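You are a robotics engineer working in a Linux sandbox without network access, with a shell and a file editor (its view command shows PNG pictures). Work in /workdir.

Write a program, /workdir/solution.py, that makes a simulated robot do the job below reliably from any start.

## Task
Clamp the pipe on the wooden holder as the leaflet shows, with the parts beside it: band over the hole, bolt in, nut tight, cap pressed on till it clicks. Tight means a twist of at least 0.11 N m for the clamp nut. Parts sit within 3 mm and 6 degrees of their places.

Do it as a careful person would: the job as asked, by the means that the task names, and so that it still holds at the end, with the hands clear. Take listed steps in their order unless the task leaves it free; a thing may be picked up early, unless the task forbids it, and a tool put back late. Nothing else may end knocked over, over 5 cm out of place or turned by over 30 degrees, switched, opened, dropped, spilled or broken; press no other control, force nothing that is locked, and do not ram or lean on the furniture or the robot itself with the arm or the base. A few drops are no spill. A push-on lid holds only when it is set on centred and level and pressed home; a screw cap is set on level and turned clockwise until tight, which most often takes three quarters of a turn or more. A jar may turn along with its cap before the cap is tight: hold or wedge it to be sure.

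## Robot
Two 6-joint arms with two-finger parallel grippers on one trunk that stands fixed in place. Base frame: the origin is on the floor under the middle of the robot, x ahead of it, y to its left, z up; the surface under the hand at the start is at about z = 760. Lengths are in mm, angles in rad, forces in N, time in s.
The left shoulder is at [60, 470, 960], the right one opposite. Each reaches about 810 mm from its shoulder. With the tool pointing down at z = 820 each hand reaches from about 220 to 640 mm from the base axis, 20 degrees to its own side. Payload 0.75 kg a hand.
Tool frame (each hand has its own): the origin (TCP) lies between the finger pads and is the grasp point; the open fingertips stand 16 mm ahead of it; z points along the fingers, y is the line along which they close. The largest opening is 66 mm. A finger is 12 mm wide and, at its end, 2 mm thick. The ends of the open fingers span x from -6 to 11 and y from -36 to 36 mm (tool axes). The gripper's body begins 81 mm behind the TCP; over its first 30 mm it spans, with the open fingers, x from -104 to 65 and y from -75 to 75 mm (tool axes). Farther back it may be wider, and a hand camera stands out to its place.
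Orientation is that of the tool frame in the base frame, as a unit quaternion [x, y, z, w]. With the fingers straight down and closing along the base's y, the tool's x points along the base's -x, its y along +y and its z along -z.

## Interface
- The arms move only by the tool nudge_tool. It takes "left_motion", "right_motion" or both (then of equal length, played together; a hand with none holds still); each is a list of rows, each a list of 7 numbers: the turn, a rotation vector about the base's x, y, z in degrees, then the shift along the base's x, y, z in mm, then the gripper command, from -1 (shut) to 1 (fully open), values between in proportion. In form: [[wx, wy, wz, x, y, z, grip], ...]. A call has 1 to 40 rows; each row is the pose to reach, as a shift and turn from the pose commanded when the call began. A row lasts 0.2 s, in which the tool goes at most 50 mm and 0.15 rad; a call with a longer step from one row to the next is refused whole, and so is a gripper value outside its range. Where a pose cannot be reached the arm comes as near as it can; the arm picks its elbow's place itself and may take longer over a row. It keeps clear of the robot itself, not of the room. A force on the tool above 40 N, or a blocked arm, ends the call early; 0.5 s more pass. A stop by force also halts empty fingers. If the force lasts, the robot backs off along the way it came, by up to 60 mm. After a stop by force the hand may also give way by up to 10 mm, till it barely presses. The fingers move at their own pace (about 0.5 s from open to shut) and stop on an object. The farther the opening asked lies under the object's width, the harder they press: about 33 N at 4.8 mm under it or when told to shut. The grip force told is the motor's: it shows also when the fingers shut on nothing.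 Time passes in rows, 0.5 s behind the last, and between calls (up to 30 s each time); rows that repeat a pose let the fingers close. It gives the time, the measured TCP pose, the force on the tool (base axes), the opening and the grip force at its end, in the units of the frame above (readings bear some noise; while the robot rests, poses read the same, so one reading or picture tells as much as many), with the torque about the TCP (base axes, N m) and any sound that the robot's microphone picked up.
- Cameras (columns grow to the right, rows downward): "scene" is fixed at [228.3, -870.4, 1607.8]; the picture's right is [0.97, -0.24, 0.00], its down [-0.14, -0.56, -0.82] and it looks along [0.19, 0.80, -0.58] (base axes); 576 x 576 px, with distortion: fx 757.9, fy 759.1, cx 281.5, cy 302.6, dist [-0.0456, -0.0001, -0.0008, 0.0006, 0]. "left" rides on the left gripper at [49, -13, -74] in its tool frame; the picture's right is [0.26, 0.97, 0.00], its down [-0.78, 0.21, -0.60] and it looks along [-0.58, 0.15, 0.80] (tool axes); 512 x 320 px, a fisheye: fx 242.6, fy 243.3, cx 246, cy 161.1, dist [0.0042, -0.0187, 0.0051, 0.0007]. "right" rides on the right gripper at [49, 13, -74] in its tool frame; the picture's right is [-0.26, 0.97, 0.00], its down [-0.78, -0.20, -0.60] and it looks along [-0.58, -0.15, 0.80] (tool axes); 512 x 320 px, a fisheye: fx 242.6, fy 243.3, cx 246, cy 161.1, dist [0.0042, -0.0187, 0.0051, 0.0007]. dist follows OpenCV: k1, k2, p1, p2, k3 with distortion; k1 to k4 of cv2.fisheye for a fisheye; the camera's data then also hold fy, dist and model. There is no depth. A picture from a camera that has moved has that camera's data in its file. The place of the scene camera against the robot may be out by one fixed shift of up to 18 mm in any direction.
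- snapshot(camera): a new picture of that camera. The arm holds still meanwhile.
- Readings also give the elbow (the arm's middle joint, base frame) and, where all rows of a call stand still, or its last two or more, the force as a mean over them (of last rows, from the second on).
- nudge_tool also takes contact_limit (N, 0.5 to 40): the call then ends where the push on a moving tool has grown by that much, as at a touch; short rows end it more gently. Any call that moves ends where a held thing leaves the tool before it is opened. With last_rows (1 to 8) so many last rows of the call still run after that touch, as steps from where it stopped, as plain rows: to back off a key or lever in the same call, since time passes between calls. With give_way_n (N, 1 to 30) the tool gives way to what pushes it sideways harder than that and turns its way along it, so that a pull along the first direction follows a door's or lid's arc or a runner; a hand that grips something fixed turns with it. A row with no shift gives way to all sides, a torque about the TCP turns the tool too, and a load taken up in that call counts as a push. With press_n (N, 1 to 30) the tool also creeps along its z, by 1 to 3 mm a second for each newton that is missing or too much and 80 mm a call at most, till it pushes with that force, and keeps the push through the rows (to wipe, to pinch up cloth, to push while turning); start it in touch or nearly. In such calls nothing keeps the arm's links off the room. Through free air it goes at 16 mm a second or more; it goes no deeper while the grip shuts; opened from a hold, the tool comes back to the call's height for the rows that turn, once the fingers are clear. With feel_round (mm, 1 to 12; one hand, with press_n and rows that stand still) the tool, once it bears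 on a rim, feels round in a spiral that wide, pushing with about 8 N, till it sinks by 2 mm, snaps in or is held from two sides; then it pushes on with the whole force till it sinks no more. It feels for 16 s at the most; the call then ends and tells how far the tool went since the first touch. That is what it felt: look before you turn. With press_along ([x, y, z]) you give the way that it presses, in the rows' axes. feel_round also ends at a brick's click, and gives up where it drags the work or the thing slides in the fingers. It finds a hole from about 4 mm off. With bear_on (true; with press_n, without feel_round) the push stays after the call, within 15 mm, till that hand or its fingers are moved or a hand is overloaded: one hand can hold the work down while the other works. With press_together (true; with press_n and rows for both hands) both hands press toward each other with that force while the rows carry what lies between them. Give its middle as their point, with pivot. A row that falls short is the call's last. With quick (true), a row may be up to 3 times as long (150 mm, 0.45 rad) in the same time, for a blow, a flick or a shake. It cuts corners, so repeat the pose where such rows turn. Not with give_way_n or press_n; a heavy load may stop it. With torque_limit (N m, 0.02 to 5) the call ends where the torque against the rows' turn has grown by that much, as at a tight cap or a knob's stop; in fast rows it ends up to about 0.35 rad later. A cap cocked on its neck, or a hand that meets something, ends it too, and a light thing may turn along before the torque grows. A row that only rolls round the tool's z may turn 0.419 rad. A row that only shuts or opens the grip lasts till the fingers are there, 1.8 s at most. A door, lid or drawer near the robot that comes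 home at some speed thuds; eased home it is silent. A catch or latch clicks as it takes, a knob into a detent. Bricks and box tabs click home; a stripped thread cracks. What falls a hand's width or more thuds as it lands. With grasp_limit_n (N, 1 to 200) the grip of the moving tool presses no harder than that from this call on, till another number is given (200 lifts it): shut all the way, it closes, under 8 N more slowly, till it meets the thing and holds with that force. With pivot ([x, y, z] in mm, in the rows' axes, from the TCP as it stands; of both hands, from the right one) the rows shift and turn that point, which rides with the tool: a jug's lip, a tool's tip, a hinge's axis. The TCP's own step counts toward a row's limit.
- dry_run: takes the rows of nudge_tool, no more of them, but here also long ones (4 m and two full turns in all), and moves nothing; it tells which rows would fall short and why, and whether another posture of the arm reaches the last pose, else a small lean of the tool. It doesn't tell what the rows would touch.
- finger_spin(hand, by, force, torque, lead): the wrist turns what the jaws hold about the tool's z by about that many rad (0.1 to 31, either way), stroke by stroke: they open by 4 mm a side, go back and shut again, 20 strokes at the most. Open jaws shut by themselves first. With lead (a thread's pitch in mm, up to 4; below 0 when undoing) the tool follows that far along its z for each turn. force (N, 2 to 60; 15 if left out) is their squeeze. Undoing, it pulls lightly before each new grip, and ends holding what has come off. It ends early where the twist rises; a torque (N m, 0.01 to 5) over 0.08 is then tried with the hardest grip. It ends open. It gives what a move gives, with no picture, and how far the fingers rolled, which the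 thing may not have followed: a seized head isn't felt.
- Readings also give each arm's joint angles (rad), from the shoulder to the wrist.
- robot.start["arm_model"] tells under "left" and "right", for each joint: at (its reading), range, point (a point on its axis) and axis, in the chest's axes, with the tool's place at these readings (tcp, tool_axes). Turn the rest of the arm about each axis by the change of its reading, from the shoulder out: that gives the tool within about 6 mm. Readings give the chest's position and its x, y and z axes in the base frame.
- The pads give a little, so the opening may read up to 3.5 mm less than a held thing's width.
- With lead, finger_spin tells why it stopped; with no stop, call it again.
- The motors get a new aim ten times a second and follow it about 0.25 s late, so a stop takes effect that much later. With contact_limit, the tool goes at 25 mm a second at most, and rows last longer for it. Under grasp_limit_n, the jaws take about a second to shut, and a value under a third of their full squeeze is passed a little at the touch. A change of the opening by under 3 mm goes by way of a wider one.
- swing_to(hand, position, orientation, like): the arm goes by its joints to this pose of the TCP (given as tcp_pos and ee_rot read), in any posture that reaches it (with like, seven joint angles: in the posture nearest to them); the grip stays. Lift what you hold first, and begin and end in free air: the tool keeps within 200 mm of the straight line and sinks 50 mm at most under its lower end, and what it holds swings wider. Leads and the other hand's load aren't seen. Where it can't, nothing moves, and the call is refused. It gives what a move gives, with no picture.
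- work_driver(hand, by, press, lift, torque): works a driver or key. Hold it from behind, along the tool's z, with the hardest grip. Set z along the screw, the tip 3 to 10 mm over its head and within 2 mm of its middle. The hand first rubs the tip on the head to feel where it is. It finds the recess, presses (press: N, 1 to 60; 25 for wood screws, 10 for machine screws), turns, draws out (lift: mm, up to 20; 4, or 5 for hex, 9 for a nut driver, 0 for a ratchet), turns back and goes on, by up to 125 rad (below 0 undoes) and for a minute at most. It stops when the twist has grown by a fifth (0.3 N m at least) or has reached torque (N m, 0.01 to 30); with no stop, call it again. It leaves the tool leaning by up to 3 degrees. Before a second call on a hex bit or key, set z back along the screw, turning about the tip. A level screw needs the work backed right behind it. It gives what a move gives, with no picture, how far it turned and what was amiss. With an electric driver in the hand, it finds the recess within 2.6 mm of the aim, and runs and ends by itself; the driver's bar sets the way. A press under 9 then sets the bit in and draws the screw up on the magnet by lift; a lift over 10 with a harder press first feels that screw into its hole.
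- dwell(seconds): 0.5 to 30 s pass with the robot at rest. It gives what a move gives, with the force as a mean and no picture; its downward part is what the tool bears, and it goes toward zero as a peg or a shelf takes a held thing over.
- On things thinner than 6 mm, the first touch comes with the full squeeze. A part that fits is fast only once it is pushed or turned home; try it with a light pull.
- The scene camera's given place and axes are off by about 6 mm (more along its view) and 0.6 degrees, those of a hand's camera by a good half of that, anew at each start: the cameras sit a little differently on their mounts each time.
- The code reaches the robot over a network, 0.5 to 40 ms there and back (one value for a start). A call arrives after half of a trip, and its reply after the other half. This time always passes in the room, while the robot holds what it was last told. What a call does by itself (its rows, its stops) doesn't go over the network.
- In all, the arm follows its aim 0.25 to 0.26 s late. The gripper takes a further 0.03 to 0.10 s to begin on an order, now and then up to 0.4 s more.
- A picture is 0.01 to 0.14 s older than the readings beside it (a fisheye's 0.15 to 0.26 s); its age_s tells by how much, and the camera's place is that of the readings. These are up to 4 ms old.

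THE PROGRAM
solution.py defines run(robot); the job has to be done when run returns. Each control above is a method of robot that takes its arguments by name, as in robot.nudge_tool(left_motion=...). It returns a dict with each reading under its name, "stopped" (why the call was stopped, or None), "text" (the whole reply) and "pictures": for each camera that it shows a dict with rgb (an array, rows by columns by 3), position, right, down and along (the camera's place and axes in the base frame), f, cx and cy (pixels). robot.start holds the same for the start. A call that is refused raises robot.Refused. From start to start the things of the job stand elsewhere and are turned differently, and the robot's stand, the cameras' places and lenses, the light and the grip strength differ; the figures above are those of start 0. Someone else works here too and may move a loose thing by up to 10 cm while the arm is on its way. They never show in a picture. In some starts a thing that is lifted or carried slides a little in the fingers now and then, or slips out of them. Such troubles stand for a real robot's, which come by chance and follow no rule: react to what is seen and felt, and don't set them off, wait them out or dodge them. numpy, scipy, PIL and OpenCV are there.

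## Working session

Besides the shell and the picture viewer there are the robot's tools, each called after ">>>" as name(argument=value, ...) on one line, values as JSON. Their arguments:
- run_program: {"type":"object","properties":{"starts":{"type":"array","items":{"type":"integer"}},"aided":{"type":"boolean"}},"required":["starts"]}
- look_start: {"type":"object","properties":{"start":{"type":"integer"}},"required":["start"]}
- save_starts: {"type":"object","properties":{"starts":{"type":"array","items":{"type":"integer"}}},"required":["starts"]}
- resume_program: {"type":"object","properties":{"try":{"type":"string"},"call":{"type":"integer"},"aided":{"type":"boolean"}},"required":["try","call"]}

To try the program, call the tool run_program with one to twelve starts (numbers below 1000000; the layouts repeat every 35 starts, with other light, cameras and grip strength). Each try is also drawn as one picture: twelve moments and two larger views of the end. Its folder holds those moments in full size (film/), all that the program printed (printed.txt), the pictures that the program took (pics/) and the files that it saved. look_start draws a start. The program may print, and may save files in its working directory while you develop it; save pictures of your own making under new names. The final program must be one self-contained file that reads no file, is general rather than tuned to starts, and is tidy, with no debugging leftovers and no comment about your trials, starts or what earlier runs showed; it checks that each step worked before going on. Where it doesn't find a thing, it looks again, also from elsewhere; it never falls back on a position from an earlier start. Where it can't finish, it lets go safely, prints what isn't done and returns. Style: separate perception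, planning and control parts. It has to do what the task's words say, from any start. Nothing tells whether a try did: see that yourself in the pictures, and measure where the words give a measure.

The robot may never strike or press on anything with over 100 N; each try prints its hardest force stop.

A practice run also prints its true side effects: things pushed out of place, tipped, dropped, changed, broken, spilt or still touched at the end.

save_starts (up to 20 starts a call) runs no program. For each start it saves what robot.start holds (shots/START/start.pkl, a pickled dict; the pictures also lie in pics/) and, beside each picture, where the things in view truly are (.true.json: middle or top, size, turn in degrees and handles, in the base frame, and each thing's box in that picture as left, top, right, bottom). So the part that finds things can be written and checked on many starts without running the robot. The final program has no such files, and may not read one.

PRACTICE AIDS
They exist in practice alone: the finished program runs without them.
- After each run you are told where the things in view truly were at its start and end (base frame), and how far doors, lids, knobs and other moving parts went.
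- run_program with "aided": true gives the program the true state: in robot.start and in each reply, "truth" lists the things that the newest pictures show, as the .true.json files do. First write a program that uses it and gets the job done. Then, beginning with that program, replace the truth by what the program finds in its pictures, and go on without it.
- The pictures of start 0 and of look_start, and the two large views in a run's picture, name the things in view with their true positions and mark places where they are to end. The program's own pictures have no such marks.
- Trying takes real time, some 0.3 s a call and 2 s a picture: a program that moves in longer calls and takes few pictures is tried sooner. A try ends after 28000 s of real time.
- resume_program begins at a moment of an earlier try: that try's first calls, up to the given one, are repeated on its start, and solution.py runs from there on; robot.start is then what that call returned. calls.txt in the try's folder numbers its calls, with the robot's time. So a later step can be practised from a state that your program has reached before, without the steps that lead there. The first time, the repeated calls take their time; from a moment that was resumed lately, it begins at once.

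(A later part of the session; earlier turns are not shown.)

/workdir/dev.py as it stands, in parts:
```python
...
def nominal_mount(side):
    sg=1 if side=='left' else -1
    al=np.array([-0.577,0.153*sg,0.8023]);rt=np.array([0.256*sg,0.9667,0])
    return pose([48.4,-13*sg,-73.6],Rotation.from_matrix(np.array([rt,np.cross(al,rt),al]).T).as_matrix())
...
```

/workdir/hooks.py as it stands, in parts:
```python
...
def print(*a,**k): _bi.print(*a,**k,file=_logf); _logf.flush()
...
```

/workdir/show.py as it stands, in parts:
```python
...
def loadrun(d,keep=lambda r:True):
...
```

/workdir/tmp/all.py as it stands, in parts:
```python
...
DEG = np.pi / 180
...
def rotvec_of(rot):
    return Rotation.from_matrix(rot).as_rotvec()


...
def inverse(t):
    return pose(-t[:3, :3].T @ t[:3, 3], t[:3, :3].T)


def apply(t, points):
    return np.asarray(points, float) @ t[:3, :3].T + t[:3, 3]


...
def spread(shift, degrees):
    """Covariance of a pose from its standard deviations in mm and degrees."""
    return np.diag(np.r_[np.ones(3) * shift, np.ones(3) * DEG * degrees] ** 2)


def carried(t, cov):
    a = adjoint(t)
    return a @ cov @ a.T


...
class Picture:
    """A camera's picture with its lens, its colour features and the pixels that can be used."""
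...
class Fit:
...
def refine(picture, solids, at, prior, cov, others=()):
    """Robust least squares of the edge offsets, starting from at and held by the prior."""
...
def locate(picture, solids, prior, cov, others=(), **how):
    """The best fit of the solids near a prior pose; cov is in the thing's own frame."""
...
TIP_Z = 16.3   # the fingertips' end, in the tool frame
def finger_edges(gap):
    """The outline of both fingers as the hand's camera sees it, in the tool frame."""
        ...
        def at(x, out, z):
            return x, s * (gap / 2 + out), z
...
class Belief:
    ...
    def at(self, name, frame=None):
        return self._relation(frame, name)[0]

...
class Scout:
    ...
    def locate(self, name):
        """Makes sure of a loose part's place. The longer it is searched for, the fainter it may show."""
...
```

View /workdir/tmp/a.png

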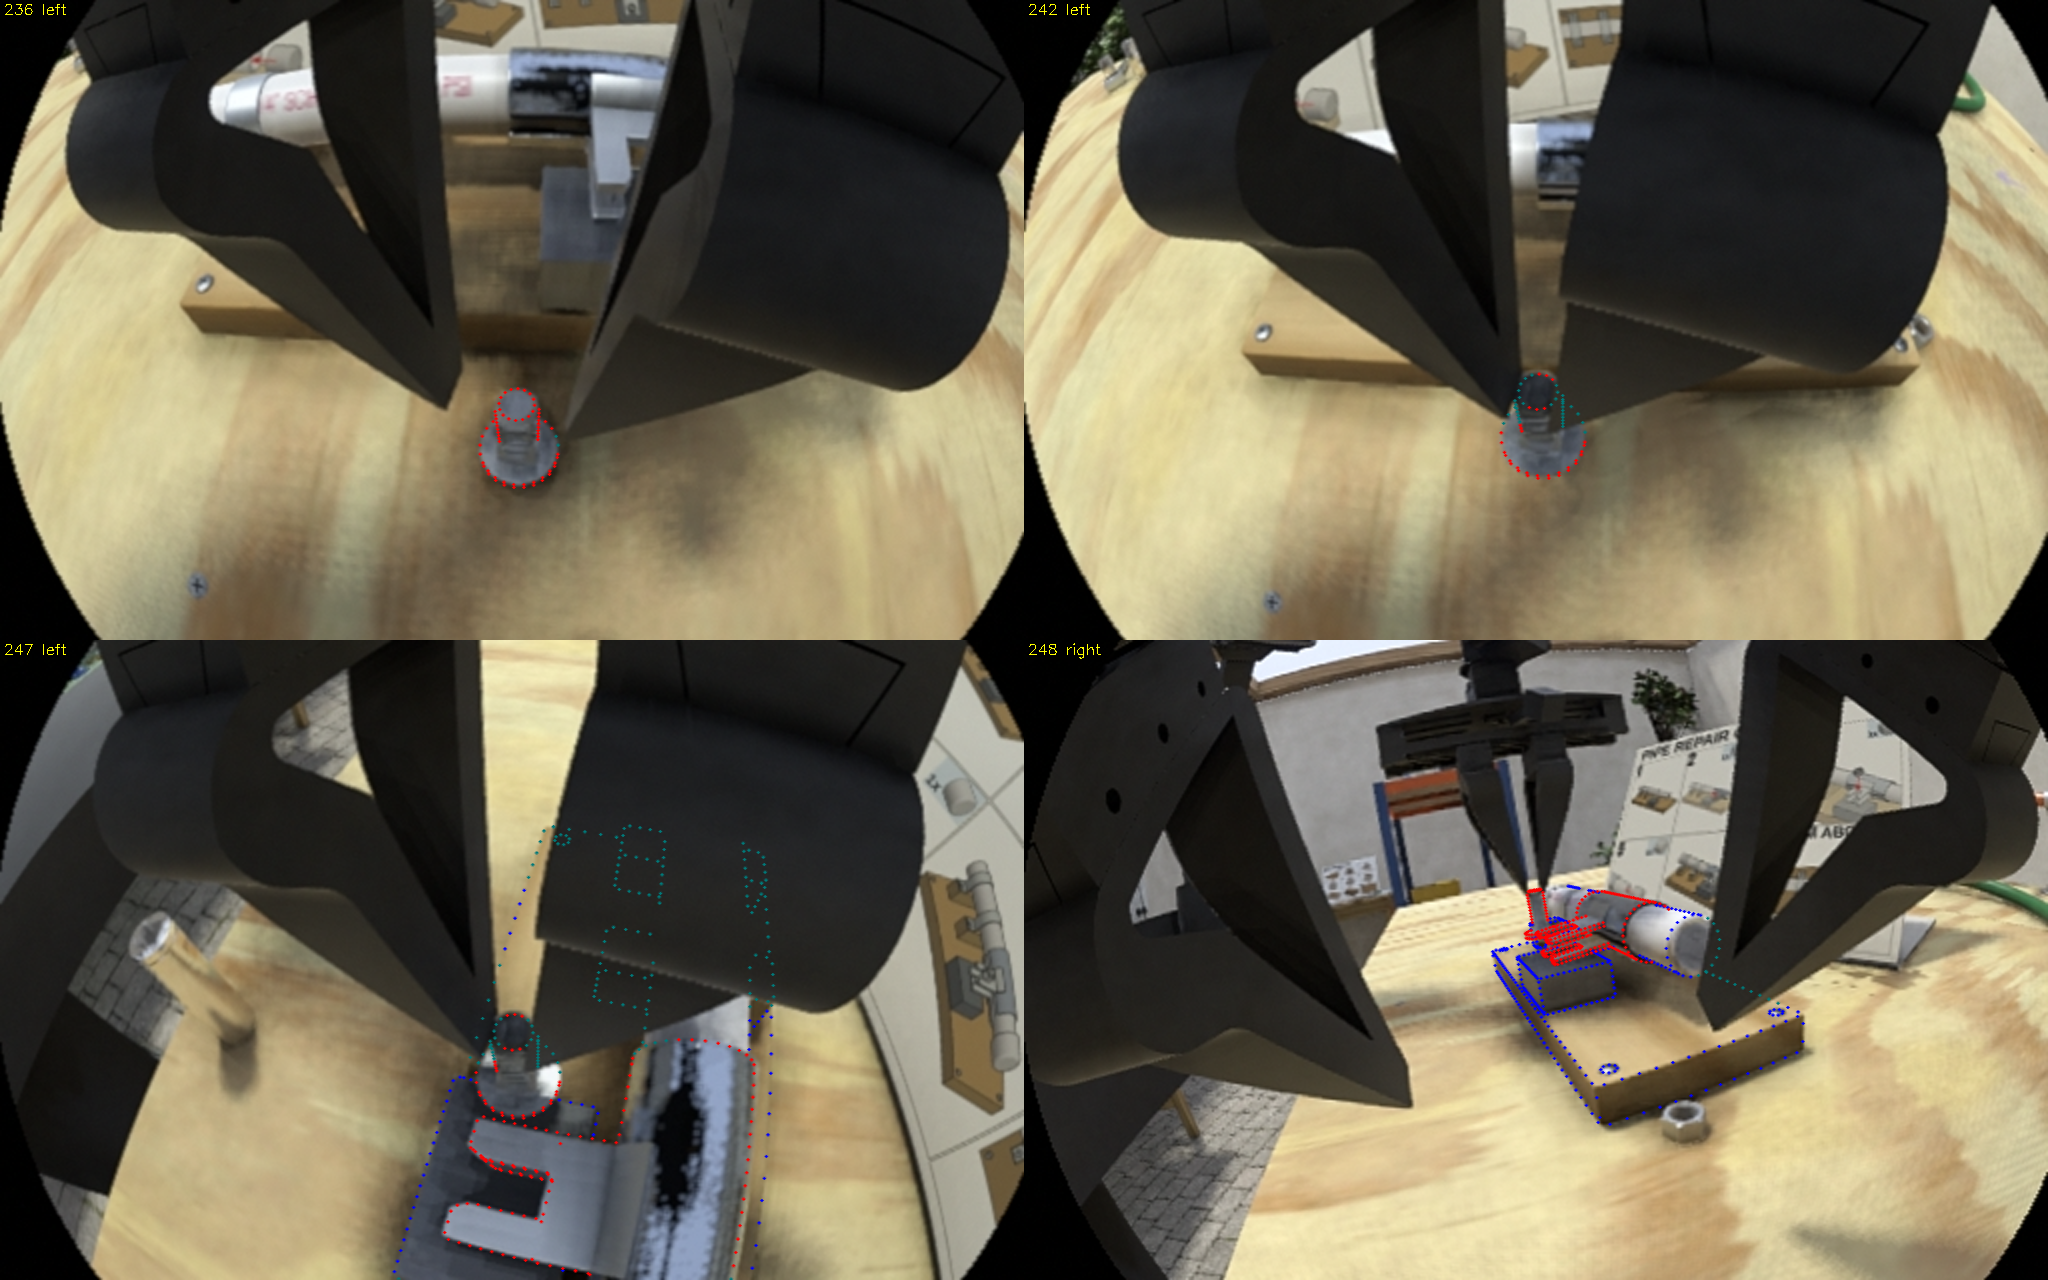

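```bash
cd /workdir && cat src/c_models.py | head -75; cat src/e_belief.py; cat dev.py
```

```text
# ======================================================================================
# Perception: the shapes of the fingers and of the things of the job
# ======================================================================================

TIP_Z = 16.3   # the fingertips' end, in the tool frame


def finger_edges(gap):
    """The outline of both fingers as the hand's camera sees it, in the tool frame."""
    strokes = []
    for s in (-1, 1):
        def at(x, out, z):
            return x, s * (gap / 2 + out), z
        strokes += [Stroke([at(7.2, 0, TIP_Z), at(-0.2, 0, TIP_Z)], s * -Z, DARK, 1.0),
                    Stroke([at(-1.16, 0, TIP_Z), at(-24.5, 6.3, -50)], s * -X, DARK, 2.5),
                    Stroke([at(8.16, 2.75, TIP_Z), at(15.65, 17.84, -20)], s * X, DARK, 2.0)]
    return strokes


def finger_pieces(gap):
    """The corners of the convex pieces of both fingers, in the tool frame."""
    blade = [(8.2, 0, TIP_Z), (8.2, 2.8, TIP_Z), (-1.2, 0, TIP_Z), (-1.2, 2.8, TIP_Z),
             (-28, 7.2, -60), (20, 6, -40), (19.8, 26.2, -40), (-10, 30, -60)]
    knuckle = [(12 + 13 * np.cos(a), out, -52 + 13 * np.sin(a))
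               for a in np.arange(8) * np.pi / 4 for out in (6, 36)]
    root = [(x, out, z) for x, z in ((-27, -58), (18, -58), (18, -80), (-27, -80))
            for out in (7, 45)]
    return [np.add(corners, (0, gap / 2, 0)) * (1, side, 1)
            for side in (-1, 1) for corners in (blade, knuckle, root)]


def hand_solids(gap):
    """A hand as it stands in the other camera's way."""
    body = [((-32, 66), (-34, 34), (-115, -66)), ((-32, 32), (-75, 75), (-115, -78)),
            ((-104, 38), (-38, 38), (-235, -81))]
    return [Hull(corners) for corners in finger_pieces(gap)] + [box(*b, weight=0) for b in body]


def mask_fingers(picture, mount, gap):
    """Marks the pixels that the fingers cover as unusable."""
    covered = np.zeros_like(picture.usable)
    for corners in finger_pieces(gap):
        points = np.vstack([(s * corners[:, None] + (1 - s) * corners).reshape(-1, 3)
                            for s in (0.25, 0.5)])
        pixels = picture.project(apply(inverse(mount), points))
        cv2.fillConvexPoly(covered, cv2.convexHull(np.round(pixels).astype(np.int32)), 1)
    disc = cv2.getStructuringElement(cv2.MORPH_ELLIPSE, (7, 7))
    picture.usable[cv2.dilate(covered, disc) > 0] = 0


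# The holder's frame lies on the table under the hole: y runs along the pipe toward its fixed
# end, x away from the robot. The band's frame is the same, but lies on the pipe's axis.
TABLE_Z = 760.0
PIPE_Z, PIPE_END, BLOCK_Z, BOARD_Z = 50.0, -79.2, 37.0, 17.5
ALONG_Y = spin(X, -np.pi / 2)
ON_PIPE = pose((0, 0, PIPE_Z))


def circle(x, y, z, radius, n=8):
    a = np.linspace(0, 2 * np.pi, n + 1)
    return np.c_[x + radius * np.cos(a), y + radius * np.sin(a), z + 0 * a]


def mark_on_pipe(radius, n):
    points = circle(0, 0, 0, radius, n)
    points[:, 2] = PIPE_Z + np.sqrt(13.75 ** 2 - points[:, 0] ** 2)
    return points


HOLDER = [
    Cylinder(13.6, PIPE_END, 70, ON_PIPE @ ALONG_Y, PALE, rims=(True, False)),
    Cylinder(13.6, 88, 120, ON_PIPE @ ALONG_Y, PALE, rims=(False, False)),
    Cylinder(13.6, 70, 150, ON_PIPE @ ALONG_Y, weight=0),
    box((-59.9, -20.8), (-28.1, 28.1), (BOARD_Z, BLOCK_Z), kind=PALE, step=3),

# ======================================================================================
# Perception: one Kalman filter for the arms' hidden errors and the places of the things
# ======================================================================================

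JOINT_OFFSETS = np.diag([20, 22, 25, 45, 30, 60.0]) ** 2 * 1e-6
WOBBLE = spread(0.9, 0.3)   # what joint offsets leave unexplained; it changes with the posture
MOUNT_ERROR = spread(2.8, 0.35)
FIT_ERROR = spread(0.15, 0.15)


class Belief:
    """A tree of frames: each tool hangs on its arm, and cameras and things on any frame."""

    def __init__(self):
        self.slots, self.parents, self.values, self.joints = {}, {}, {}, {}
        self.cov, self.known = np.zeros((0, 0)), set()
        self.mounted = set()   # the parts that are on the holder, in place or not

    def add_arm(self, side, q, mount):
        self.joints[side] = q
        self.put(side + ' arm', None, np.zeros(6), JOINT_OFFSETS)
        self.put(side, side + ' arm', np.eye(4), WOBBLE)
        self.put(side + ' camera', side, mount, MOUNT_ERROR)

    def put(self, name, parent, value, cov):
        """Sets a frame anew, forgetting all that was known of it."""
        if name not in self.slots:
            self.slots[name] = slice(len(self.cov), len(self.cov) + 6)
            self.cov = np.pad(self.cov, (0, 6))
        slot = self.slots[name]
        self.known.add(name)
        self.parents[name], self.values[name] = parent, value
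        self.cov[slot], self.cov[:, slot] = 0, 0
        self.cov[slot, slot] = cov

    def loosen(self, name, cov):
        self.cov[self.slots[name], self.slots[name]] += cov

    def drop(self, name):
        """The thing is gone from its place, which is kept only as a hint where to search."""
        self.known.discard(name)
        self.mounted.discard(name)

    def reframe(self, name, change):
        """Moves a thing's own frame within the thing."""
        rate, slot = np.eye(len(self.cov)), self.slots[name]
        rate[slot, slot] = adjoint(inverse(change))
        self.cov = rate @ self.cov @ rate.T
        self.values[name] = self.values[name] @ change

    def moved(self, side, q):
        way = np.linalg.norm(q - self.joints[side])
        self.joints[side] = q
        kept, slot = np.exp(-way / 1.2 - min(way, 0.02)), self.slots[side]
        self.values[side] = twist_pose(kept * twist_of(self.values[side]))
        self.cov[slot] *= kept
        self.cov[:, slot] *= kept
        self.loosen(side, (1 - kept ** 2) * WOBBLE)

    def _trace(self, name):
        """A frame's pose in the base frame, and how it moves with the filter's state."""
        if name is None:
            return np.eye(4), np.zeros((6, len(self.cov)))
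        at, rate = self._trace(self.parents[name])
        if name.endswith(' arm'):
            side = name.split()[0]
            at, _, rate[:, self.slots[name]] = chain(side, self.joints[side] + self.values[name])
        else:
            at = at @ self.values[name]
            rate[:, self.slots[name]] = adjoint(at)
        return at, rate

    def _relation(self, frame, name):
        (a, rate_a), (b, rate_b) = self._trace(frame), self._trace(name)
        return inverse(a) @ b, adjoint(inverse(b)) @ (rate_b - rate_a)

    def at(self, name, frame=None):
        return self._relation(frame, name)[0]

    def doubt(self, name, frame=None):
        """The covariance of a thing's pose against a frame, in the thing's own axes."""
        rate = self._relation(frame, name)[1]
        return rate @ self.cov @ rate.T

    def hang(self, name, parent):
        """From now on the thing moves with this parent."""
        at, rate = self._relation(parent, name)
        change = np.eye(len(self.cov))
        change[self.slots[name]] = rate
        self.cov = change @ self.cov @ change.T
        self.parents[name], self.values[name] = parent, at

    def learn(self, frame, name, at, info, pull=np.zeros(6)):
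        """Takes in that the thing was found at this pose in the frame, with this information."""
        before, step = dict(self.values), np.zeros(len(self.cov))
        for _ in range(3):
            expected, rate = self._relation(frame, name)
            shared = self.cov @ rate.T
            gain = shared @ np.linalg.inv(np.eye(6) + info @ (rate @ shared + FIT_ERROR))
            step = gain @ (pull + info @ (twist_of(inverse(expected) @ at) + rate @ step))
            for key, slot in self.slots.items():
                self.values[key] = before[key] + step[slot] if key.endswith(' arm') \
                    else before[key] @ twist_pose(step[slot])
        self.cov -= gain @ info @ shared.T
        self.cov = (self.cov + self.cov.T) / 2

    def joints_for(self, side, tools):
        """The joint readings at which the tool truly stands at these poses."""
        return solve(side, np.asarray(tools) @ inverse(self.values[side])) \
            - self.values[side + ' arm']

    def tool_at(self, side, q):
        return forward(side, q + self.values[side + ' arm']) @ self.values[side]
import glob,json,pickle,os,time
_src=''.join(open(f).read() for f in sorted(glob.glob('/workdir/src/[a-z]_*.py')))
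exec(compile(_src,'/workdir/tmp/all.py','exec'))
open('/workdir/tmp/all.py','w').write(_src)
np.set_printoptions(precision=2,suppress=True,linewidth=200)
def loadpic(f):
    j=json.load(open(f+'.json')); j['rgb']=cv2.imread(f+'.png')[...,::-1].copy(); return j
def draw(pic,items,sc=3,crop=None,size=None,label='',rot=True):
    """items: (solids, at, others[, colour])"""
    im=cv2.resize(pic.rgb[...,::-1].copy(),None,fx=sc,fy=sc,interpolation=cv2.INTER_CUBIC);allp=[]
    for it in items:
        e=Edges(it[0],inverse(it[1])[:3,3],it[2]);px=pic.project(apply(it[1],e.points));ok=pic.shows(px);allp.append(px)
        for p,o in zip(px,ok):
            cv2.circle(im,tuple(int(v) for v in ((p+.5)*sc-.5)*16),int(16*1.0),(it[3] if len(it)>3 else (0,0,255)) if o else (120,120,0),-1,cv2.LINE_AA,4)
    if crop is not None:
        c=np.vstack(allp[:1]).mean(0) if crop is True else crop
        im=cv2.getRectSubPix(im,(int(size[0]),int(size[1])),tuple(float(v) for v in np.round((np.array(c)+.5)*sc)+.5))
    if rot: im=im[::-1,::-1].copy()
    cv2.putText(im,label,(3,14),0,0.5,(0,0,0),3);cv2.putText(im,label,(3,14),0,0.5,(0,255,255),1)
    return im
def sheet(ims,cols,out='/workdir/tmp/a.png'):
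    ims=list(ims)
    while len(ims)%cols: ims.append(ims[0]*0)
    cv2.imwrite(out,np.vstack([np.hstack(ims[i:i+cols]) for i in range(0,len(ims),cols)]))
def calibrate_geometry(make,g,free,data,iters=4,verbose=True):
    """data: list of dict(pic,at,prior,cov,others,args); make(g,*args)->solids"""
    for it in range(iters):
        H=np.eye(len(free))*0.3;b=np.zeros(len(free));sup=[]
        for d in data:
            args=d.get('args',());S=make(g,*args);oth=d.get('others',())
            f=refine(d['pic'],S,d['at'],d['prior'],d['cov'],oth);d['at']=f.at;d['fit']=f;sup.append(f.support)
            eye=inverse(f.at)[:3,3];e=Edges(S,eye,oth);e.keep(d['pic'].shows(d['pic'].project(apply(f.at,e.points))))
            px,n,mo=linearise(d['pic'],e,f.at);rate=np.einsum('ni,nij->nj',n,mo)
            off,st=edge_candidates(d['pic'],e,px,n,5);bel=st/(1+(off/(2.5 if it<iters-2 else 1.3))**2)**2;k=bel.argmax(1);i=np.arange(len(k));w=bel[i,k]*e.weights;r=off[i,k]
            J=[]
            for name in free:
                g2=dict(g);g2[name]+=0.002;S2=make(g2,*args)
                P=np.vstack([x[0] for s in S2 if s.weight for x in s.edges(eye)]);P0=np.vstack([x[0] for s in S if s.weight for x in s.edges(eye)])
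                if len(P)!=len(P0): J.append(np.zeros(len(px)));continue
                idx=np.abs(e.points[:,None]-P0[None]).sum(2).argmin(1) if name==free[0] or 'idx' not in d else d['idx'];d['idx']=idx
                J.append(np.einsum('ni,ni->n',d['pic'].project(apply(f.at,P[idx]))-px,n)/0.002)
            d.pop('idx',None)
            J=np.array(J).T;Wp=np.linalg.inv(d['cov']);away=twist_of(inverse(d['prior'])@f.at)
            A=rate.T@(rate*w[:,None])+Wp;B=rate.T@(J*w[:,None]);a=rate.T@(w*r)-Wp@away
            H+=J.T@(J*w[:,None])-B.T@np.linalg.solve(A,B);b+=J.T@(w*r)-B.T@np.linalg.solve(A,a)
        s=np.linalg.solve(H,b)
        for n_,v in zip(free,s): g[n_]+=float(v)
        if verbose: print(it,'sup %.3f'%np.mean(sup),'step %.2f'%np.abs(s).max())
    print(' '.join('%s=%.2f(%.2f)'%(n_,g[n_],v) for n_,v in zip(free,np.sqrt(np.diag(np.linalg.inv(H))))))
    return g
def nominal_mount(side):
    sg=1 if side=='left' else -1
    al=np.array([-0.577,0.153*sg,0.8023]);rt=np.array([0.256*sg,0.9667,0])
    return pose([48.4,-13*sg,-73.6],Rotation.from_matrix(np.array([rt,np.cross(al,rt),al]).T).as_matrix())
def handpic(f,gap=66.1,mount=None):
    side='left' if 'left' in os.path.basename(f) else 'right'
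    pic=Picture(loadpic(f))
    if mount is None:
        M=nominal_mount(side);mount=inverse(locate(pic,finger_edges(gap),inverse(M),carried(M,spread(2.8,0.3))).at);pic._maps={}
    mask_fingers(pic,mount,gap);pic.mount=mount;pic.side=side
    return pic
```

```bash
cd /workdir && cat src/b_fit.py
```

```text
# ======================================================================================
# Perception: solids, pictures, and the fit of a solid's edges to a picture
# ======================================================================================

PLAIN, PALE, DARK = 0, 1, 2   # an edge's inner side: anything, greyer than wood, darker


def along_line(a, b, step):
    n = max(1, int(round(np.linalg.norm(b - a) / step)))
    return a + np.outer((np.arange(n) + 0.5) / n, b - a), np.tile(unit(b - a), (n, 1))


class Hull:
    """A convex solid round some points, which only hides other things."""

    weight = 0

    def __init__(self, points):
        planes = np.unique(ConvexHull(points).equations.round(4), axis=0)
        self.normals, self.offsets = planes[:, :3], -planes[:, 3]

    def hides(self, points, eye, margin):
        start = points @ self.normals.T - self.offsets - margin
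        rate = (eye - points) @ self.normals.T
        at = -start / np.where(np.abs(rate) < 1e-9, 1e-9, rate)
        enter = np.where(rate < 0, at, 0).max(1)
        leave = np.where(rate >= 0, at, 1).min(1)
        return np.maximum(enter, 0) < np.minimum(leave, 1)


class Prism(Hull):
    """A convex outline in x, y drawn out from z0 to z1, and set at a pose."""

    def __init__(self, outline, z0, z1, at=None, kind=PLAIN, step=4.0, weight=1.0, skip=()):
        self.at = np.eye(4) if at is None else at
        self.kind, self.weight = kind, weight
        outline = np.asarray(outline, float)
        n = len(outline)
        low, high = (apply(self.at, np.c_[outline, np.full(n, z)]) for z in (z0, z1))
        up = self.at[:3, 2]
        sides = unit(np.cross(np.roll(low, -1, 0) - low, up))
        self.normals = np.vstack([sides, -up, up])
        self.offsets = np.einsum('ij,ij->i', self.normals, np.vstack([low, low[0], high[0]]))
        self.lines = []
        for i in range(n):
            j = (i + 1) % n
            for a, b, faces in ((low[i], low[j], (i, n)), (high[i], high[j], (i, n + 1)),
                                (low[j], high[j], (i, j))):
                if not set(faces) & set(skip):
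                    self.lines.append((along_line(a, b, step), faces))

    def edges(self, eye):
        facing = self.normals @ eye > self.offsets
        for (points, tangents), (f, g) in self.lines:
            if facing[f] or facing[g]:
                outward = np.tile(unit(self.normals[f] + self.normals[g]), (len(points), 1))
                outline = facing[f] != facing[g]
                yield points, tangents, outward, self.kind if outline else PLAIN, \
                    self.weight * (1.0 if outline else 0.6)


def box(x, y, z, **style):
    return Prism([(x[0], y[0]), (x[1], y[0]), (x[1], y[1]), (x[0], y[1])], *z, **style)


class Cylinder:
    """A round solid along the z of a pose; rims tells which of its two ends show as edges."""

    def __init__(self, radius, z0, z1, at=None, kind=PLAIN, step=4.0, weight=1.0,
                 rims=(True, True), sides=True):
        self.at = np.eye(4) if at is None else at
        self.radius, self.ends, self.rims, self.sides = radius, (z0, z1), rims, sides
        self.kind, self.step, self.weight = kind, step, weight

    def edges(self, eye):
        rot, r = self.at[:3, :3], self.radius
        e = apply(inverse(self.at), eye)
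        towards, far = np.arctan2(e[1], e[0]), np.hypot(e[0], e[1])
        half = np.arccos(min(1.0, r / far))
        if self.sides and far > r:
            for a in (towards - half, towards + half):
                out = np.array([np.cos(a), np.sin(a), 0])
                points, tangents = along_line(r * out + self.ends[0] * Z,
                                              r * out + self.ends[1] * Z, self.step)
                yield apply(self.at, points), tangents @ rot.T, \
                    np.tile(rot @ out, (len(points), 1)), self.kind, self.weight
        a = np.linspace(0, 2 * np.pi, max(12, int(2 * np.pi * r / self.step)), endpoint=False)
        out = np.c_[np.cos(a), np.sin(a), 0 * a]
        near = np.abs(wrap(a - towards)) < half
        for z, sign, shown in zip(self.ends, (-1, 1), self.rims):
            facing = sign * (e[2] - z) > 0
            groups = ((~near, True), (near, False)) if facing else ((near, True),)
            for chosen, outline in groups if shown else ():
                o = out[chosen]
                yield apply(self.at, r * o + z * Z), np.cross(Z, o) @ rot.T, \
                    unit(o + sign * Z) @ rot.T, self.kind if outline else PLAIN, \
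                    self.weight * (1.0 if outline else 0.6)

    def hides(self, points, eye, margin):
        back = inverse(self.at)
        p = apply(back, points)
        d = apply(back, eye) - p
        a = (d[:, :2] ** 2).sum(1) + 1e-9
        b = (p[:, :2] * d[:, :2]).sum(1)
        root = b * b - a * ((p[:, :2] ** 2).sum(1) - (self.radius + margin) ** 2)
        s = np.sqrt(np.maximum(root, 0))
        dz = np.where(np.abs(d[:, 2]) < 1e-9, 1e-9, d[:, 2])
        t0, t1 = (self.ends[0] - margin - p[:, 2]) / dz, (self.ends[1] + margin - p[:, 2]) / dz
        enter = np.maximum.reduce([(-b - s) / a, np.minimum(t0, t1), 0 * a])
        leave = np.minimum.reduce([(-b + s) / a, np.maximum(t0, t1), 1 + 0 * a])
        return (root > 0) & (enter < leave)


class Stroke:
    """Edges that hide nothing: lines through corners, with the inner side on their left."""

    def __init__(self, corners, normal, kind=PLAIN, step=2.0, weight=1.0):
        corners, self.normal = np.asarray(corners, float), np.asarray(normal, float)
        parts = [along_line(a, b, step) for a, b in zip(corners, corners[1:])]
        self.points, self.tangents = (np.vstack(p) for p in zip(*parts))
        self.kind, self.weight = kind, weight

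    def edges(self, eye):
        yield self.points, self.tangents, np.cross(self.tangents, self.normal), \
            self.kind, self.weight

    def hides(self, points, eye, margin):
        return np.zeros(len(points), bool)


class Edges:
    """The edge points of some solids that an eye sees; others are (pose, solids) in the way."""

    def __init__(self, solids, eye, others=()):
        found = [e for s in solids if s.weight for e in s.edges(eye) if len(e[0])]
        self.points, self.tangents, self.outward = (
            np.vstack([e[i] for e in found]) for i in range(3))
        self.kinds, self.weights = (
            np.concatenate([np.full(len(e[0]), e[i]) for e in found]) for i in (3, 4))
        hidden = np.zeros(len(self.points), bool)
        for solid in solids:
            hidden |= solid.hides(self.points, eye, -0.25)
        for at, things in others:
            back = inverse(at)
            points, other_eye = apply(back, self.points), apply(back, eye)
            for solid in things:
                hidden |= solid.hides(points, other_eye, -0.8)
        self.keep(~hidden)

    def keep(self, chosen):
        for name in ('points', 'tangents', 'outward', 'kinds', 'weights'):
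            setattr(self, name, getattr(self, name)[chosen])


# Overexposed wood is nearly white; stretching the bright tones gives it its colour back.
TONES = np.arange(256, dtype=np.float32)
TONES += 160 * (np.maximum(TONES - 175, 0) / 80) ** 2


class Picture:
    """A camera's picture with its lens, its colour features and the pixels that can be used."""

    DIRECTIONS = 16

    def __init__(self, data):
        self.rgb = np.asarray(data['rgb'])
        self.focal = np.array([data['f'], data.get('fy', data['f'])])
        self.centre = np.array([data['cx'], data['cy']])
        self.dist = np.asarray(data.get('dist', np.zeros(5)), float)
        self.fisheye = data.get('model') == 'fisheye'
        axes = np.array([data['right'], data['down'], data['along']], float).T
        self.told = pose(data['position'], Rotation.from_matrix(axes).as_matrix())
        smooth = cv2.GaussianBlur(TONES[self.rgb], (0, 0), 0.6)
        r, g, b = cv2.split(smooth)
        self.light = np.sqrt((r + g + b) / 765 + 0.01)
        self.grey = (b - (r + g) / 2) / (b + (r + g) / 2 + 30)
        self.features = cv2.merge([self.light, 1.3 * self.grey, (r - g) / (r + g + 30)])
        rows, cols = np.indices(r.shape)
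        self.usable = np.ones(r.shape, np.uint8)
        if self.fisheye:
            self.usable[np.hypot(cols - self.centre[0], rows - self.centre[1]) > 256] = 0
        self.usable[[0, 1, -2, -1]] = 0
        self.usable[:, [0, 1, -2, -1]] = 0
        self._maps = {}

    def project(self, p):
        k = self.dist
        if self.fisheye:
            r = np.hypot(p[..., 0], p[..., 1]) + 1e-9
            t = np.arctan2(r, p[..., 2])
            s = t * t
            scale = t * (1 + s * (k[0] + s * (k[1] + s * (k[2] + s * k[3])))) / r
        else:
            depth = np.maximum(p[..., 2], 1e-3)
            s = np.minimum((p[..., 0] ** 2 + p[..., 1] ** 2) / depth ** 2, 1.0)
            scale = (1 + s * (k[0] + s * k[1])) / depth
        return self.centre + self.focal * p[..., :2] * scale[..., None]

    def index(self, pixels):
        h, w = self.usable.shape
        return np.clip(pixels[..., 1] + 0.5, 0, h - 1).astype(np.int32), \
            np.clip(pixels[..., 0] + 0.5, 0, w - 1).astype(np.int32)

    def shows(self, pixels):
        return self.usable[self.index(pixels)] > 0

    def sample(self, image, pixels):
        grid = np.atleast_3d(pixels.astype(np.float32).T).T if pixels.ndim < 3 else \
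            pixels.astype(np.float32)
        found = cv2.remap(image, grid.reshape(-1, pixels.shape[-2], 2), None, cv2.INTER_LINEAR,
                          borderMode=cv2.BORDER_REPLICATE)
        return found.reshape(pixels.shape[:-1] + image.shape[2:])

    def forget_maps(self):
        self._maps.clear()

    def edge_maps(self, kind, reach):
        """How much each pixel looks like an edge of this kind, for each outward direction."""
        if (kind, reach) in self._maps:
            return self._maps[kind, reach]
        maps = np.empty((self.DIRECTIONS,) + self.usable.shape, np.uint8)
        if reach:
            square = np.ones((2 * reach + 1,) * 2, np.uint8)
            for i, m in enumerate(self.edge_maps(kind, 0)):
                maps[i] = cv2.blur(cv2.dilate(m, square), (reach // 2 * 2 + 3,) * 2)
        else:
            gx, gy = ([cv2.Sobel(f, -1, *d, scale=0.25) for f in cv2.split(self.features)]
                      for d in ((1, 0), (0, 1)))
            xx, xy, yy = (sum(p * q for p, q in zip(u, v)) for u, v in ((gx, gx), (gx, gy), (gy, gy)))
            half = self.DIRECTIONS // 2
            ways = [(float(np.cos(a)), float(np.sin(a))) for a in np.arange(half) * np.pi / half]
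            sizes = [cv2.sqrt(np.abs(c * c * xx + 2 * c * s * xy + s * s * yy)) for c, s in ways]
            for i, (c, s) in enumerate(ways):
                light, grey = c * gx[0] + s * gy[0], c * gx[1] + s * gy[1]
                across = 0.9 * sizes[(i + half // 2) % half]
                for j, sign in ((i, 1), (i + half, -1)):
                    g = np.maximum(contrast(sizes[i], sign * light, sign * grey, kind) - across, 0)
                    maps[j] = cv2.divide(g, g + 0.06, scale=255, dtype=cv2.CV_8U) * self.usable
        self._maps[kind, reach] = maps
        return maps


def contrast(size, lighter, greyer, kind):
    """How well a change of the features from inside to outside suits an edge's kind."""
    if kind == PALE:
        return np.maximum(0.6 * size - 0.9 * greyer, 0)
    if kind == DARK:
        return size * (lighter > 0)
    return size


class Fit:
    """Where a thing stands in a camera's frame, and how well the picture bears that out."""

    def __init__(self, at, info, pull, support, count):
        self.at, self.info, self.pull = at, info, pull
        self.support, self.count = support, count
        self.merit = (support - 0.2) * count ** 0.5


def linearise(picture, edges, at):
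    """Pixels, outward pixel normals, and how the pixels move with the thing's own motion."""
    rot = at[:3, :3]
    p = apply(at, edges.points)
    pixels = picture.project(p)
    by_shift = np.stack([(picture.project(p + 0.05 * axis) - pixels) / 0.05 for axis in rot.T], -1)
    by_turn = np.cross(edges.points[:, None], by_shift)
    tangent = np.einsum('nij,nj->ni', by_shift, edges.tangents)
    normals = unit(tangent[:, ::-1] * (1, -1))
    outward = np.einsum('nij,nj,ni->n', by_shift, edges.outward, normals)
    return pixels, normals * np.where(outward < 0, -1, 1)[:, None], \
        np.concatenate([by_shift, by_turn], -1)


def edge_scores(picture, edges, pixels, normals, reach):
    """The mean edge response for each of many placings of the same edge points."""
    bins = np.round(np.arctan2(normals[..., 1], normals[..., 0]) / (2 * np.pi)
                    * picture.DIRECTIONS).astype(int) % picture.DIRECTIONS
    rows, cols = picture.index(pixels)
    flat = rows * picture.usable.shape[1] + cols
    response = np.zeros(flat.shape, np.float32)
    for kind in np.unique(edges.kinds):
        i = edges.kinds == kind
        response[:, i] = picture.edge_maps(kind, reach).take(
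            flat[:, i] + bins[i] * picture.usable.size)
    response[picture.usable.take(flat) == 0] = 50 + 6 * reach
    return response @ edges.weights / edges.weights.sum() / 255


def search(picture, solids, at, cov, others=(), tries=2500, keep=3):
    """The few (score, pose) within the given uncertainty that best suit the picture's edges."""
    edges = Edges(solids, inverse(at)[:3, 3], others)
    if len(edges.points) < 4:
        return [(0.0, at)]
    rng = np.random.default_rng(0)
    edges.keep(rng.permutation(len(edges.points))[:160])
    pixels, normals, motion = linearise(picture, edges, at)
    root = np.linalg.cholesky(cov + 1e-12 * np.eye(6))
    motion = (motion @ root).reshape(-1, 6)
    size = np.sqrt((motion ** 2).sum() / len(pixels))
    guesses = 1.2 * rng.standard_normal((tries, 6))
    guesses[0] = 0
    _, gains, axes = np.linalg.svd(motion / np.sqrt(len(pixels)), full_matrices=False)
    for reach in [r for r in (6, 3) if r < size / 2] + [1, 1]:
        moved = np.float32(pixels + (guesses @ motion.T).reshape(len(guesses), -1, 2))
        scores = edge_scores(picture, edges, moved, normals, reach) - 0.004 * (guesses ** 2).sum(1)
        order = np.argsort(-scores)[:40]
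        best = guesses[order]
        width = np.minimum(0.5, 0.6 * reach / gains)
        guesses = np.vstack([best, np.repeat(best, 30, 0)
                             + (rng.standard_normal((1200, 6)) * width) @ axes])
    chosen = []
    for score, guess in zip(scores[order], best):
        if all(np.linalg.norm(gains * (axes @ (guess - c))) > 2.5 for _, c in chosen):
            chosen.append((score, guess))
    return [(score, at @ twist_pose(root @ c)) for score, c in chosen[:keep]]


def edge_candidates(picture, edges, pixels, normals, reach):
    """Offsets along each normal at which the picture has an edge, and their strengths."""
    steps = np.arange(-reach - 1, reach + 1.01, 0.5)
    line = pixels[:, None] + steps[:, None] * normals[:, None]
    side = (normals[:, ::-1] * (1, -1))[:, None]
    profile = sum(picture.sample(picture.features, line + s * side) for s in (-1, 0, 1)) / 3
    change = profile[:, 3:] - profile[:, :-3]
    strength = np.zeros(change.shape[:2])
    for kind in np.unique(edges.kinds):
        c = change[edges.kinds == kind]
        strength[edges.kinds == kind] = contrast(np.linalg.norm(c, axis=-1), c[..., 0], c[..., 1], kind)
    before, here, after = strength[:, :-2], strength[:, 1:-1], strength[:, 2:]
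    peak = (here >= before) & (here > after) & (here > 0.012)
    offsets = steps[2:-3] + 0.25 + 0.25 * (after - before) / np.maximum(
        2 * here - before - after, 1e-6) * peak
    return offsets, peak * here / (here + 0.05)


def refine(picture, solids, at, prior, cov, others=()):
    """Robust least squares of the edge offsets, starting from at and held by the prior."""
    weight_of_prior = np.linalg.inv(cov + 1e-12 * np.eye(6))
    fit = Fit(prior, np.zeros((6, 6)), np.zeros(6), 0.0, 0)
    for widths in ((2.5, 2.0, 1.5), (1.2, 1.0, 0.8), (0.7, 0.7, 0.7)):
        edges = Edges(solids, inverse(at)[:3, 3], others)
        edges.keep(picture.shows(picture.project(apply(at, edges.points))))
        if len(edges.points) < 6:
            return fit
        pixels, normals, motion = linearise(picture, edges, at)
        rate = np.einsum('ni,nij->nj', normals, motion)
        offsets, strength = edge_candidates(picture, edges, pixels, normals, 5)
        away = twist_of(inverse(prior) @ at)
        step, each = np.zeros(6), np.arange(len(pixels))
        for width in widths:
            miss = offsets - (rate @ step)[:, None]
            belief = strength / (1 + (miss / (1.6 * width)) ** 2) ** 2
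            best = belief.argmax(1)
            weights = belief[each, best] * edges.weights / 0.8
            info = rate.T @ (rate * weights[:, None])
            pull = rate.T @ (weights * offsets[each, best])
            step = np.linalg.solve(info + weight_of_prior, pull - weight_of_prior @ away)
        at = at @ twist_pose(step)
        support = belief[each, best] @ edges.weights / edges.weights.sum()
        fit = Fit(at, info, pull - info @ step, support, len(pixels))
    return fit


def locate(picture, solids, prior, cov, others=(), **how):
    """The best fit of the solids near a prior pose; cov is in the thing's own frame."""
    weight_of_prior = np.linalg.inv(cov + 1e-12 * np.eye(6))

    def merit(fit):
        away = twist_of(inverse(prior) @ fit.at)
        return fit.merit - 0.03 * away @ weight_of_prior @ away

    return max((refine(picture, solids, at, prior, cov, others)
                for _, at in search(picture, solids, prior, cov, others, **how)), key=merit)


def scan(picture, solids, at, shifts, others=()):
    """How well the solids suit a picture at a pose moved by each of some shifts."""
    edges = Edges(solids, inverse(at)[:3, 3], others)
    if len(edges.points) < 4:
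        return np.zeros(len(shifts))
    pixels = np.float32(picture.project(apply(at, edges.points) + shifts[:, None]))
    scores = edge_scores(picture, edges, pixels, linearise(picture, edges, at)[1], 1)
    return (scores - 0.35) * edges.weights.sum() ** 0.5


def seen_from(at, others):
    """The (pose, solids) of other things, carried into the frame of a thing at this pose."""
    return [(inverse(at) @ place, solids) for place, solids in others]


def best_fits(picture, solids, guesses, cov, others=(), keep=2):
    """Fits from the most promising of many guessed poses, best first; others as the camera has them."""
    found = sorted((search(picture, solids, at, cov, seen_from(at, others), 1500, 1)[0] for at in guesses),
                   key=lambda f: -f[0])
    fits = [locate(picture, solids, at, cov / 16 + spread(0.5, 0.5), seen_from(at, others), tries=500, keep=1)
            for _, at in found[:keep]]
    return sorted(fits, key=lambda fit: -fit.merit)
```

```bash
cd /workdir && cat > tmp/m1.py <<'EOF'
from show import *
run='runs/'+sys.argv[1];side=sys.argv[2];last=int(sys.argv[3])
R=loadrun(run,lambda r:r['no']<=last and r['side']==side)
cam=side+' camera'
M0=nominal_mount(side)
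for r in R:
    B=r['before'];m=B.at(cam,side);s=''
    if r['gap']>20 and not r['holding'][side]:
        p=Picture(r['data'])
        f=locate(p,finger_edges(r['gap']),inverse(M0),carried(M0,spread(2.8,0.35)))
        g=refine(p,finger_edges(r['gap']),inverse(m),inverse(m),spread(0.01,0.001))
        s='free %.2f'%f.support+str(inverse(f.at)[:3,3])+' tip in cam '+str(apply(f.at,(3.5,0,TIP_Z)))+' held %.2f'%g.support
    print(r['no'],'gap %.0f'%r['gap'],m[:3,3],rotvec_of(M0[:3,:3].T@m[:3,:3])/DEG,apply(inverse(m),(3.5,0,TIP_Z)),s)
EOF
./py tmp/m1.py 030_start148 left 250 | cut -c1-190
```

```text
0 gap 66 [ 48.67 -12.56 -73.33] [-0.08 -0.01 -0.02] [  0.59 -16.04  99.87] free 0.23[ 45.02 -14.46 -69.18] tip in cam [  3.6  -15.71  94.76] held 0.04
3 gap 66 [ 48.64 -12.51 -74.25] [-0.04  0.05  0.03] [  0.42 -16.54 100.6 ] free 0.18[ 41.96 -14.6  -68.67] tip in cam [  4.49 -17.98  92.57] held 0.06
5 gap 66 [ 47.46 -14.58 -74.91] [-0.04 -0.09 -0.07] [  3.01 -17.43 100.76] free 0.24[ 41.67 -14.7  -68.57] tip in cam [  4.61 -18.38  92.28] held 0.07
15 gap 66 [ 44.73 -14.79 -73.61] [-0.29 -0.11 -0.05] [  3.94 -19.15  98.08] free 0.18[ 44.41 -14.04 -69.1 ] tip in cam [  3.7  -16.09  94.3 ] held 0.05
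23 gap 66 [ 45.26 -15.   -72.29] [-0.31 -0.15 -0.09] [  4.08 -17.93  97.36] free 0.24[ 45.82 -18.14 -74.88] tip in cam [  7.13 -18.23 100.25] held 0.01
31 gap 66 [ 45.34 -14.67 -71.91] [-0.27 -0.14 -0.08] [  3.72 -17.65  97.06] free 0.17[ 45.06 -14.51 -69.  ] tip in cam [  3.71 -15.75  94.62] held 0.05
54 gap 66 [ 45.26 -14.61 -71.6 ] [-0.37 -0.15 -0.08] [  3.7  -17.7   96.74] free 0.17[ 45.24 -14.37 -68.82] tip in cam [  3.52 -15.33  94.59] held 0.02
56 gap 66 [ 45.18 -14.45 -71.8 ] [-0.36 -0.15 -0.09] [  3.57 -17.9   96.83] free 0.16[ 45.12 -14.59 -68.85] tip in cam [  3.61 -15.49  94.57] held 0.03
58 gap 66 [ 45.03 -14.57 -71.67] [-0.32 -0.17 -0.09] [  3.77 -17.85  96.66] free 0.16[ 47.47 -13.22 -74.25] tip in cam [  1.77 -17.23 100.03] held 0.02
92 gap 66 [ 45.19 -14.49 -71.73] [-0.38 -0.16 -0.09] [  3.62 -17.87  96.77] free 0.15[ 48.61 -12.81 -76.72] tip in cam [  0.94 -17.74 102.64] held 0.02
95 gap 66 [ 44.68 -14.27 -71.48] [-0.26 -0.22 -0.14] [  3.66 -17.95  96.28] free 0.16[ 48.6  -12.88 -76.96] tip in cam [  0.97 -17.98 102.83] held 0.02
98 gap 66 [ 44.66 -14.26 -71.46] [-0.25 -0.23 -0.14] [  3.66 -17.96  96.25] free 0.18[ 45.36 -14.66 -69.1 ] tip in cam [  3.56 -15.45  94.91] held 0.03
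101 gap 66 [ 44.64 -14.27 -71.43] [-0.26 -0.22 -0.14] [  3.67 -17.95  96.21] free 0.19[ 45.25 -14.46 -68.83] tip in cam [  3.5  -15.3   94.62] held 0.02
104 gap 66 [ 44.65 -14.26 -71.37] [-0.25 -0.22 -0.14] [  3.66 -17.91  96.17] free 0.17[ 49.53 -12.27 -78.61] tip in cam [  0.25 -18.4  104.59] held 0.03
109 gap 66 [ 44.72 -14.23 -71.42] [-0.27 -0.23 -0.14] [  3.62 -17.92  96.25] free 0.15[ 51.38 -11.1  -82.29] tip in cam [ -1.41 -19.56 108.4 ] held 0.03
112 gap 66 [ 44.71 -14.22 -71.44] [-0.26 -0.23 -0.14] [  3.62 -17.93  96.25] free 0.16[ 45.24 -14.48 -69.03] tip in cam [  3.63 -15.57  94.75] held 0.06
114 gap 66 [ 44.62 -14.19 -71.52] [-0.25 -0.22 -0.14] [  3.6  -18.03  96.27] free 0.14[ 44.3  -14.13 -69.03] tip in cam [  3.71 -16.04  94.21] held 0.04
116 gap 66 [ 44.59 -14.21 -71.56] [-0.25 -0.21 -0.13] [  3.61 -18.08  96.28] free 0.16[ 45.27 -14.06 -69.28] tip in cam [  3.37 -15.47  94.95] held 0.08
119 gap 35 [ 44.51 -14.12 -71.61] [-0.25 -0.21 -0.13] [  3.53 -18.18  96.26] free 0.17[ 46.15 -18.12 -76.29] tip in cam [  6.42 -18.25 101.71] held 0.08
121 gap 35 [ 44.53 -14.11 -71.62] [-0.26 -0.2  -0.12] [  3.49 -18.19  96.28] free 0.12[ 46.11 -17.91 -75.71] tip in cam [  6.21 -18.15 101.17] held 0.06
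124 gap 23 [ 44.53 -14.12 -71.62] [-0.26 -0.19 -0.12] [  3.5  -18.19  96.28] free 0.09[ 49.35 -12.75 -76.04] tip in cam [  0.53 -16.89 102.5 ] held 0.04
133 gap 66 [ 44.52 -14.12 -71.63] [-0.26 -0.19 -0.12] [  3.5  -18.21  96.28] free 0.16[ 44.91 -14.63 -68.65] tip in cam [  3.75 -15.67  94.26] held 0.07
135 gap 66 [ 44.48 -14.11 -71.59] [-0.25 -0.2  -0.12] [  3.51 -18.2   96.23] free 0.13[ 44.92 -13.91 -68.81] tip in cam [  3.48 -15.42  94.35] held 0.05
137 gap 66 [ 44.41 -14.12 -71.53] [-0.25 -0.19 -0.12] [  3.53 -18.22  96.13] free 0.17[ 45.17 -13.96 -68.87] tip in cam [  3.36 -15.25  94.56] held 0.08
140 gap 35 [ 44.34 -14.15 -71.48] [-0.25 -0.19 -0.11] [  3.58 -18.23  96.07] free 0.18[ 46.61 -18.5  -77.35] tip in cam [  6.59 -18.51 102.88] held 0.05
142 gap 35 [ 44.34 -14.14 -71.5 ] [-0.26 -0.18 -0.11] [  3.55 -18.26  96.07] free 0.13[ 46.35 -17.95 -76.12] tip in cam [  6.21 -18.27 101.62] held 0.04
145 gap 23 [ 44.33 -14.13 -71.5 ] [-0.26 -0.18 -0.11] [  3.54 -18.27  96.07] free 0.10[ 49.33 -12.85 -76.32] tip in cam [  0.67 -17.04 102.73] held 0.04
156 gap 66 [ 44.49 -14.17 -71.86] [-0.3  -0.18 -0.11] [  3.54 -18.42  96.45] free 0.16[ 45.04 -14.61 -68.86] tip in cam [  3.76 -15.75  94.5 ] held 0.06
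158 gap 66 [ 44.43 -14.14 -71.84] [-0.3  -0.18 -0.11] [  3.53 -18.46  96.39] free 0.13[ 44.43 -14.03 -69.02] tip in cam [  3.69 -16.04  94.24] held 0.05
160 gap 66 [ 44.38 -14.2  -71.79] [-0.31 -0.18 -0.11] [  3.6  -18.46  96.32] free 0.16[ 45.26 -14.11 -69.13] tip in cam [  3.4  -15.42  94.83] held 0.08
163 gap 35 [ 44.36 -14.23 -71.73] [-0.3  -0.18 -0.11] [  3.63 -18.43  96.27] free 0.18[ 47.07 -18.94 -78.71] tip in cam [  7.05 -19.04 104.27] held 0.06
165 gap 35 [ 44.37 -14.23 -71.74] [-0.3  -0.18 -0.1 ] [  3.61 -18.44  96.28] free 0.13[ 46.61 -18.34 -77.06] tip in cam [  6.58 -18.63 102.57] held 0.05
168 gap 23 [ 44.36 -14.24 -71.7 ] [-0.3  -0.18 -0.1 ] [  3.62 -18.42  96.25] free 0.09[ 47.71 -12.9  -72.89] tip in cam [  1.15 -16.19  99.05] held 0.04
174 gap 8 [ 44.32 -14.23 -71.64] [-0.3  -0.18 -0.1 ] [  3.62 -18.4   96.18] 
180 gap 66 [ 44.33 -14.23 -71.64] [-0.3  -0.18 -0.1 ] [  3.62 -18.4   96.19] free 0.16[ 45.09 -14.38 -68.54] tip in cam [  3.49 -15.35  94.26] held 0.04
182 gap 66 [ 44.34 -14.22 -71.71] [-0.3  -0.18 -0.11] [  3.63 -18.44  96.25] free 0.16[ 45.29 -13.97 -68.65] tip in cam [  3.38 -15.17  94.43] held 0.05
184 gap 66 [ 44.25 -14.15 -71.71] [-0.27 -0.18 -0.11] [  3.58 -18.48  96.18] free 0.25[ 41.56 -14.62 -68.19] tip in cam [  4.47 -18.05  91.95] held 0.04
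186 gap 66 [ 44.32 -14.21 -71.64] [-0.31 -0.16 -0.09] [  3.58 -18.43  96.17] free 0.20[ 44.16 -17.18 -73.03] tip in cam [  6.49 -18.38  97.71] held 0.05
188 gap 66 [ 44.4  -14.24 -71.51] [-0.32 -0.16 -0.09] [  3.57 -18.3   96.12] free 0.20[ 41.73 -14.58 -68.29] tip in cam [  4.56 -18.03  92.11] held 0.05
190 gap 66 [ 44.46 -14.23 -71.56] [-0.33 -0.15 -0.08] [  3.53 -18.31  96.19] free 0.16[ 45.33 -15.52 -70.08] tip in cam [  4.45 -16.04  95.79] held 0.07
192 gap 66 [ 44.47 -14.27 -71.49] [-0.34 -0.13 -0.07] [  3.54 -18.26  96.14] free 0.19[ 44.25 -17.03 -72.44] tip in cam [  6.26 -18.18  97.24] held 0.05
194 gap 66 [ 44.49 -14.36 -71.53] [-0.33 -0.12 -0.06] [  3.6  -18.25  96.2 ] free 0.18[ 41.07 -15.07 -68.66] tip in cam [  4.77 -18.83  92.09] held 0.04
201 gap 66 [ 44.44 -14.39 -71.59] [-0.34 -0.11 -0.05] [  3.62 -18.32  96.22] free 0.15[ 44.8  -17.04 -71.76] tip in cam [  5.79 -17.13  97.07] held 0.07
203 gap 66 [ 44.43 -14.38 -71.45] [-0.33 -0.11 -0.05] [  3.62 -18.24  96.11] free 0.16[ 44.85 -14.56 -68.52] tip in cam [  3.71 -15.61  94.12] held 0.03
205 gap 66 [ 44.29 -14.38 -71.39] [-0.33 -0.12 -0.05] [  3.66 -18.31  95.98] free 0.13[ 45.15 -14.48 -68.7 ] tip in cam [  3.52 -15.39  94.45] held 0.05
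208 gap 35 [ 44.25 -14.41 -71.29] [-0.32 -0.11 -0.05] [  3.7  -18.26  95.88] free 0.14[ 44.93 -14.9  -69.86] tip in cam [  4.05 -16.08  95.33] held 0.02
210 gap 35 [ 44.24 -14.39 -71.21] [-0.34 -0.11 -0.05] [  3.68 -18.25  95.81] free 0.14[ 45.03 -14.77 -69.83] tip in cam [  3.99 -16.19  95.31] held 0.03
213 gap 23 [ 44.22 -14.39 -71.15] [-0.34 -0.11 -0.05] [  3.68 -18.24  95.74] free 0.16[ 45.92 -15.11 -71.51] tip in cam [  4.06 -16.32  97.24] held 0.02
224 gap 66 [ 44.18 -14.4  -71.1 ] [-0.34 -0.11 -0.05] [  3.7  -18.22  95.68] free 0.16[ 44.9  -17.04 -71.95] tip in cam [  5.98 -17.12  97.28] held 0.11
226 gap 66 [ 44.16 -14.38 -70.93] [-0.34 -0.12 -0.06] [  3.71 -18.15  95.53] free 0.15[ 44.83 -14.52 -68.69] tip in cam [  3.68 -15.63  94.26] held 0.04
228 gap 66 [ 44.07 -14.4  -70.93] [-0.34 -0.12 -0.05] [  3.75 -18.21  95.48] free 0.17[ 41.56 -14.6  -68.81] tip in cam [  4.56 -18.35  92.45] held 0.05
231 gap 35 [ 44.02 -14.36 -70.87] [-0.33 -0.12 -0.05] [  3.72 -18.21  95.4 ] free 0.14[ 45.71 -15.7  -72.02] tip in cam [  4.56 -16.59  97.64] held 0.02
233 gap 35 [ 44.02 -14.33 -70.8 ] [-0.34 -0.12 -0.05] [  3.69 -18.2   95.34] free 0.16[ 45.24 -14.75 -69.95] tip in cam [  3.91 -16.09  95.53] held 0.03
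236 gap 23 [ 43.98 -14.36 -70.73] [-0.34 -0.12 -0.05] [  3.72 -18.17  95.26] free 0.17[ 45.31 -14.99 -70.3 ] tip in cam [  4.04 -16.1   95.9 ] held 0.03
242 gap 8 [ 44.   -14.36 -70.71] [-0.34 -0.12 -0.05] [  3.72 -18.15  95.26] 
244 gap 8 [ 44.   -14.36 -70.71] [-0.34 -0.12 -0.05] [  3.72 -18.14  95.25] 
247 gap 8 [ 44.   -14.64 -70.78] [-0.34 -0.08 -0.02] [  3.92 -18.14  95.35] 
```

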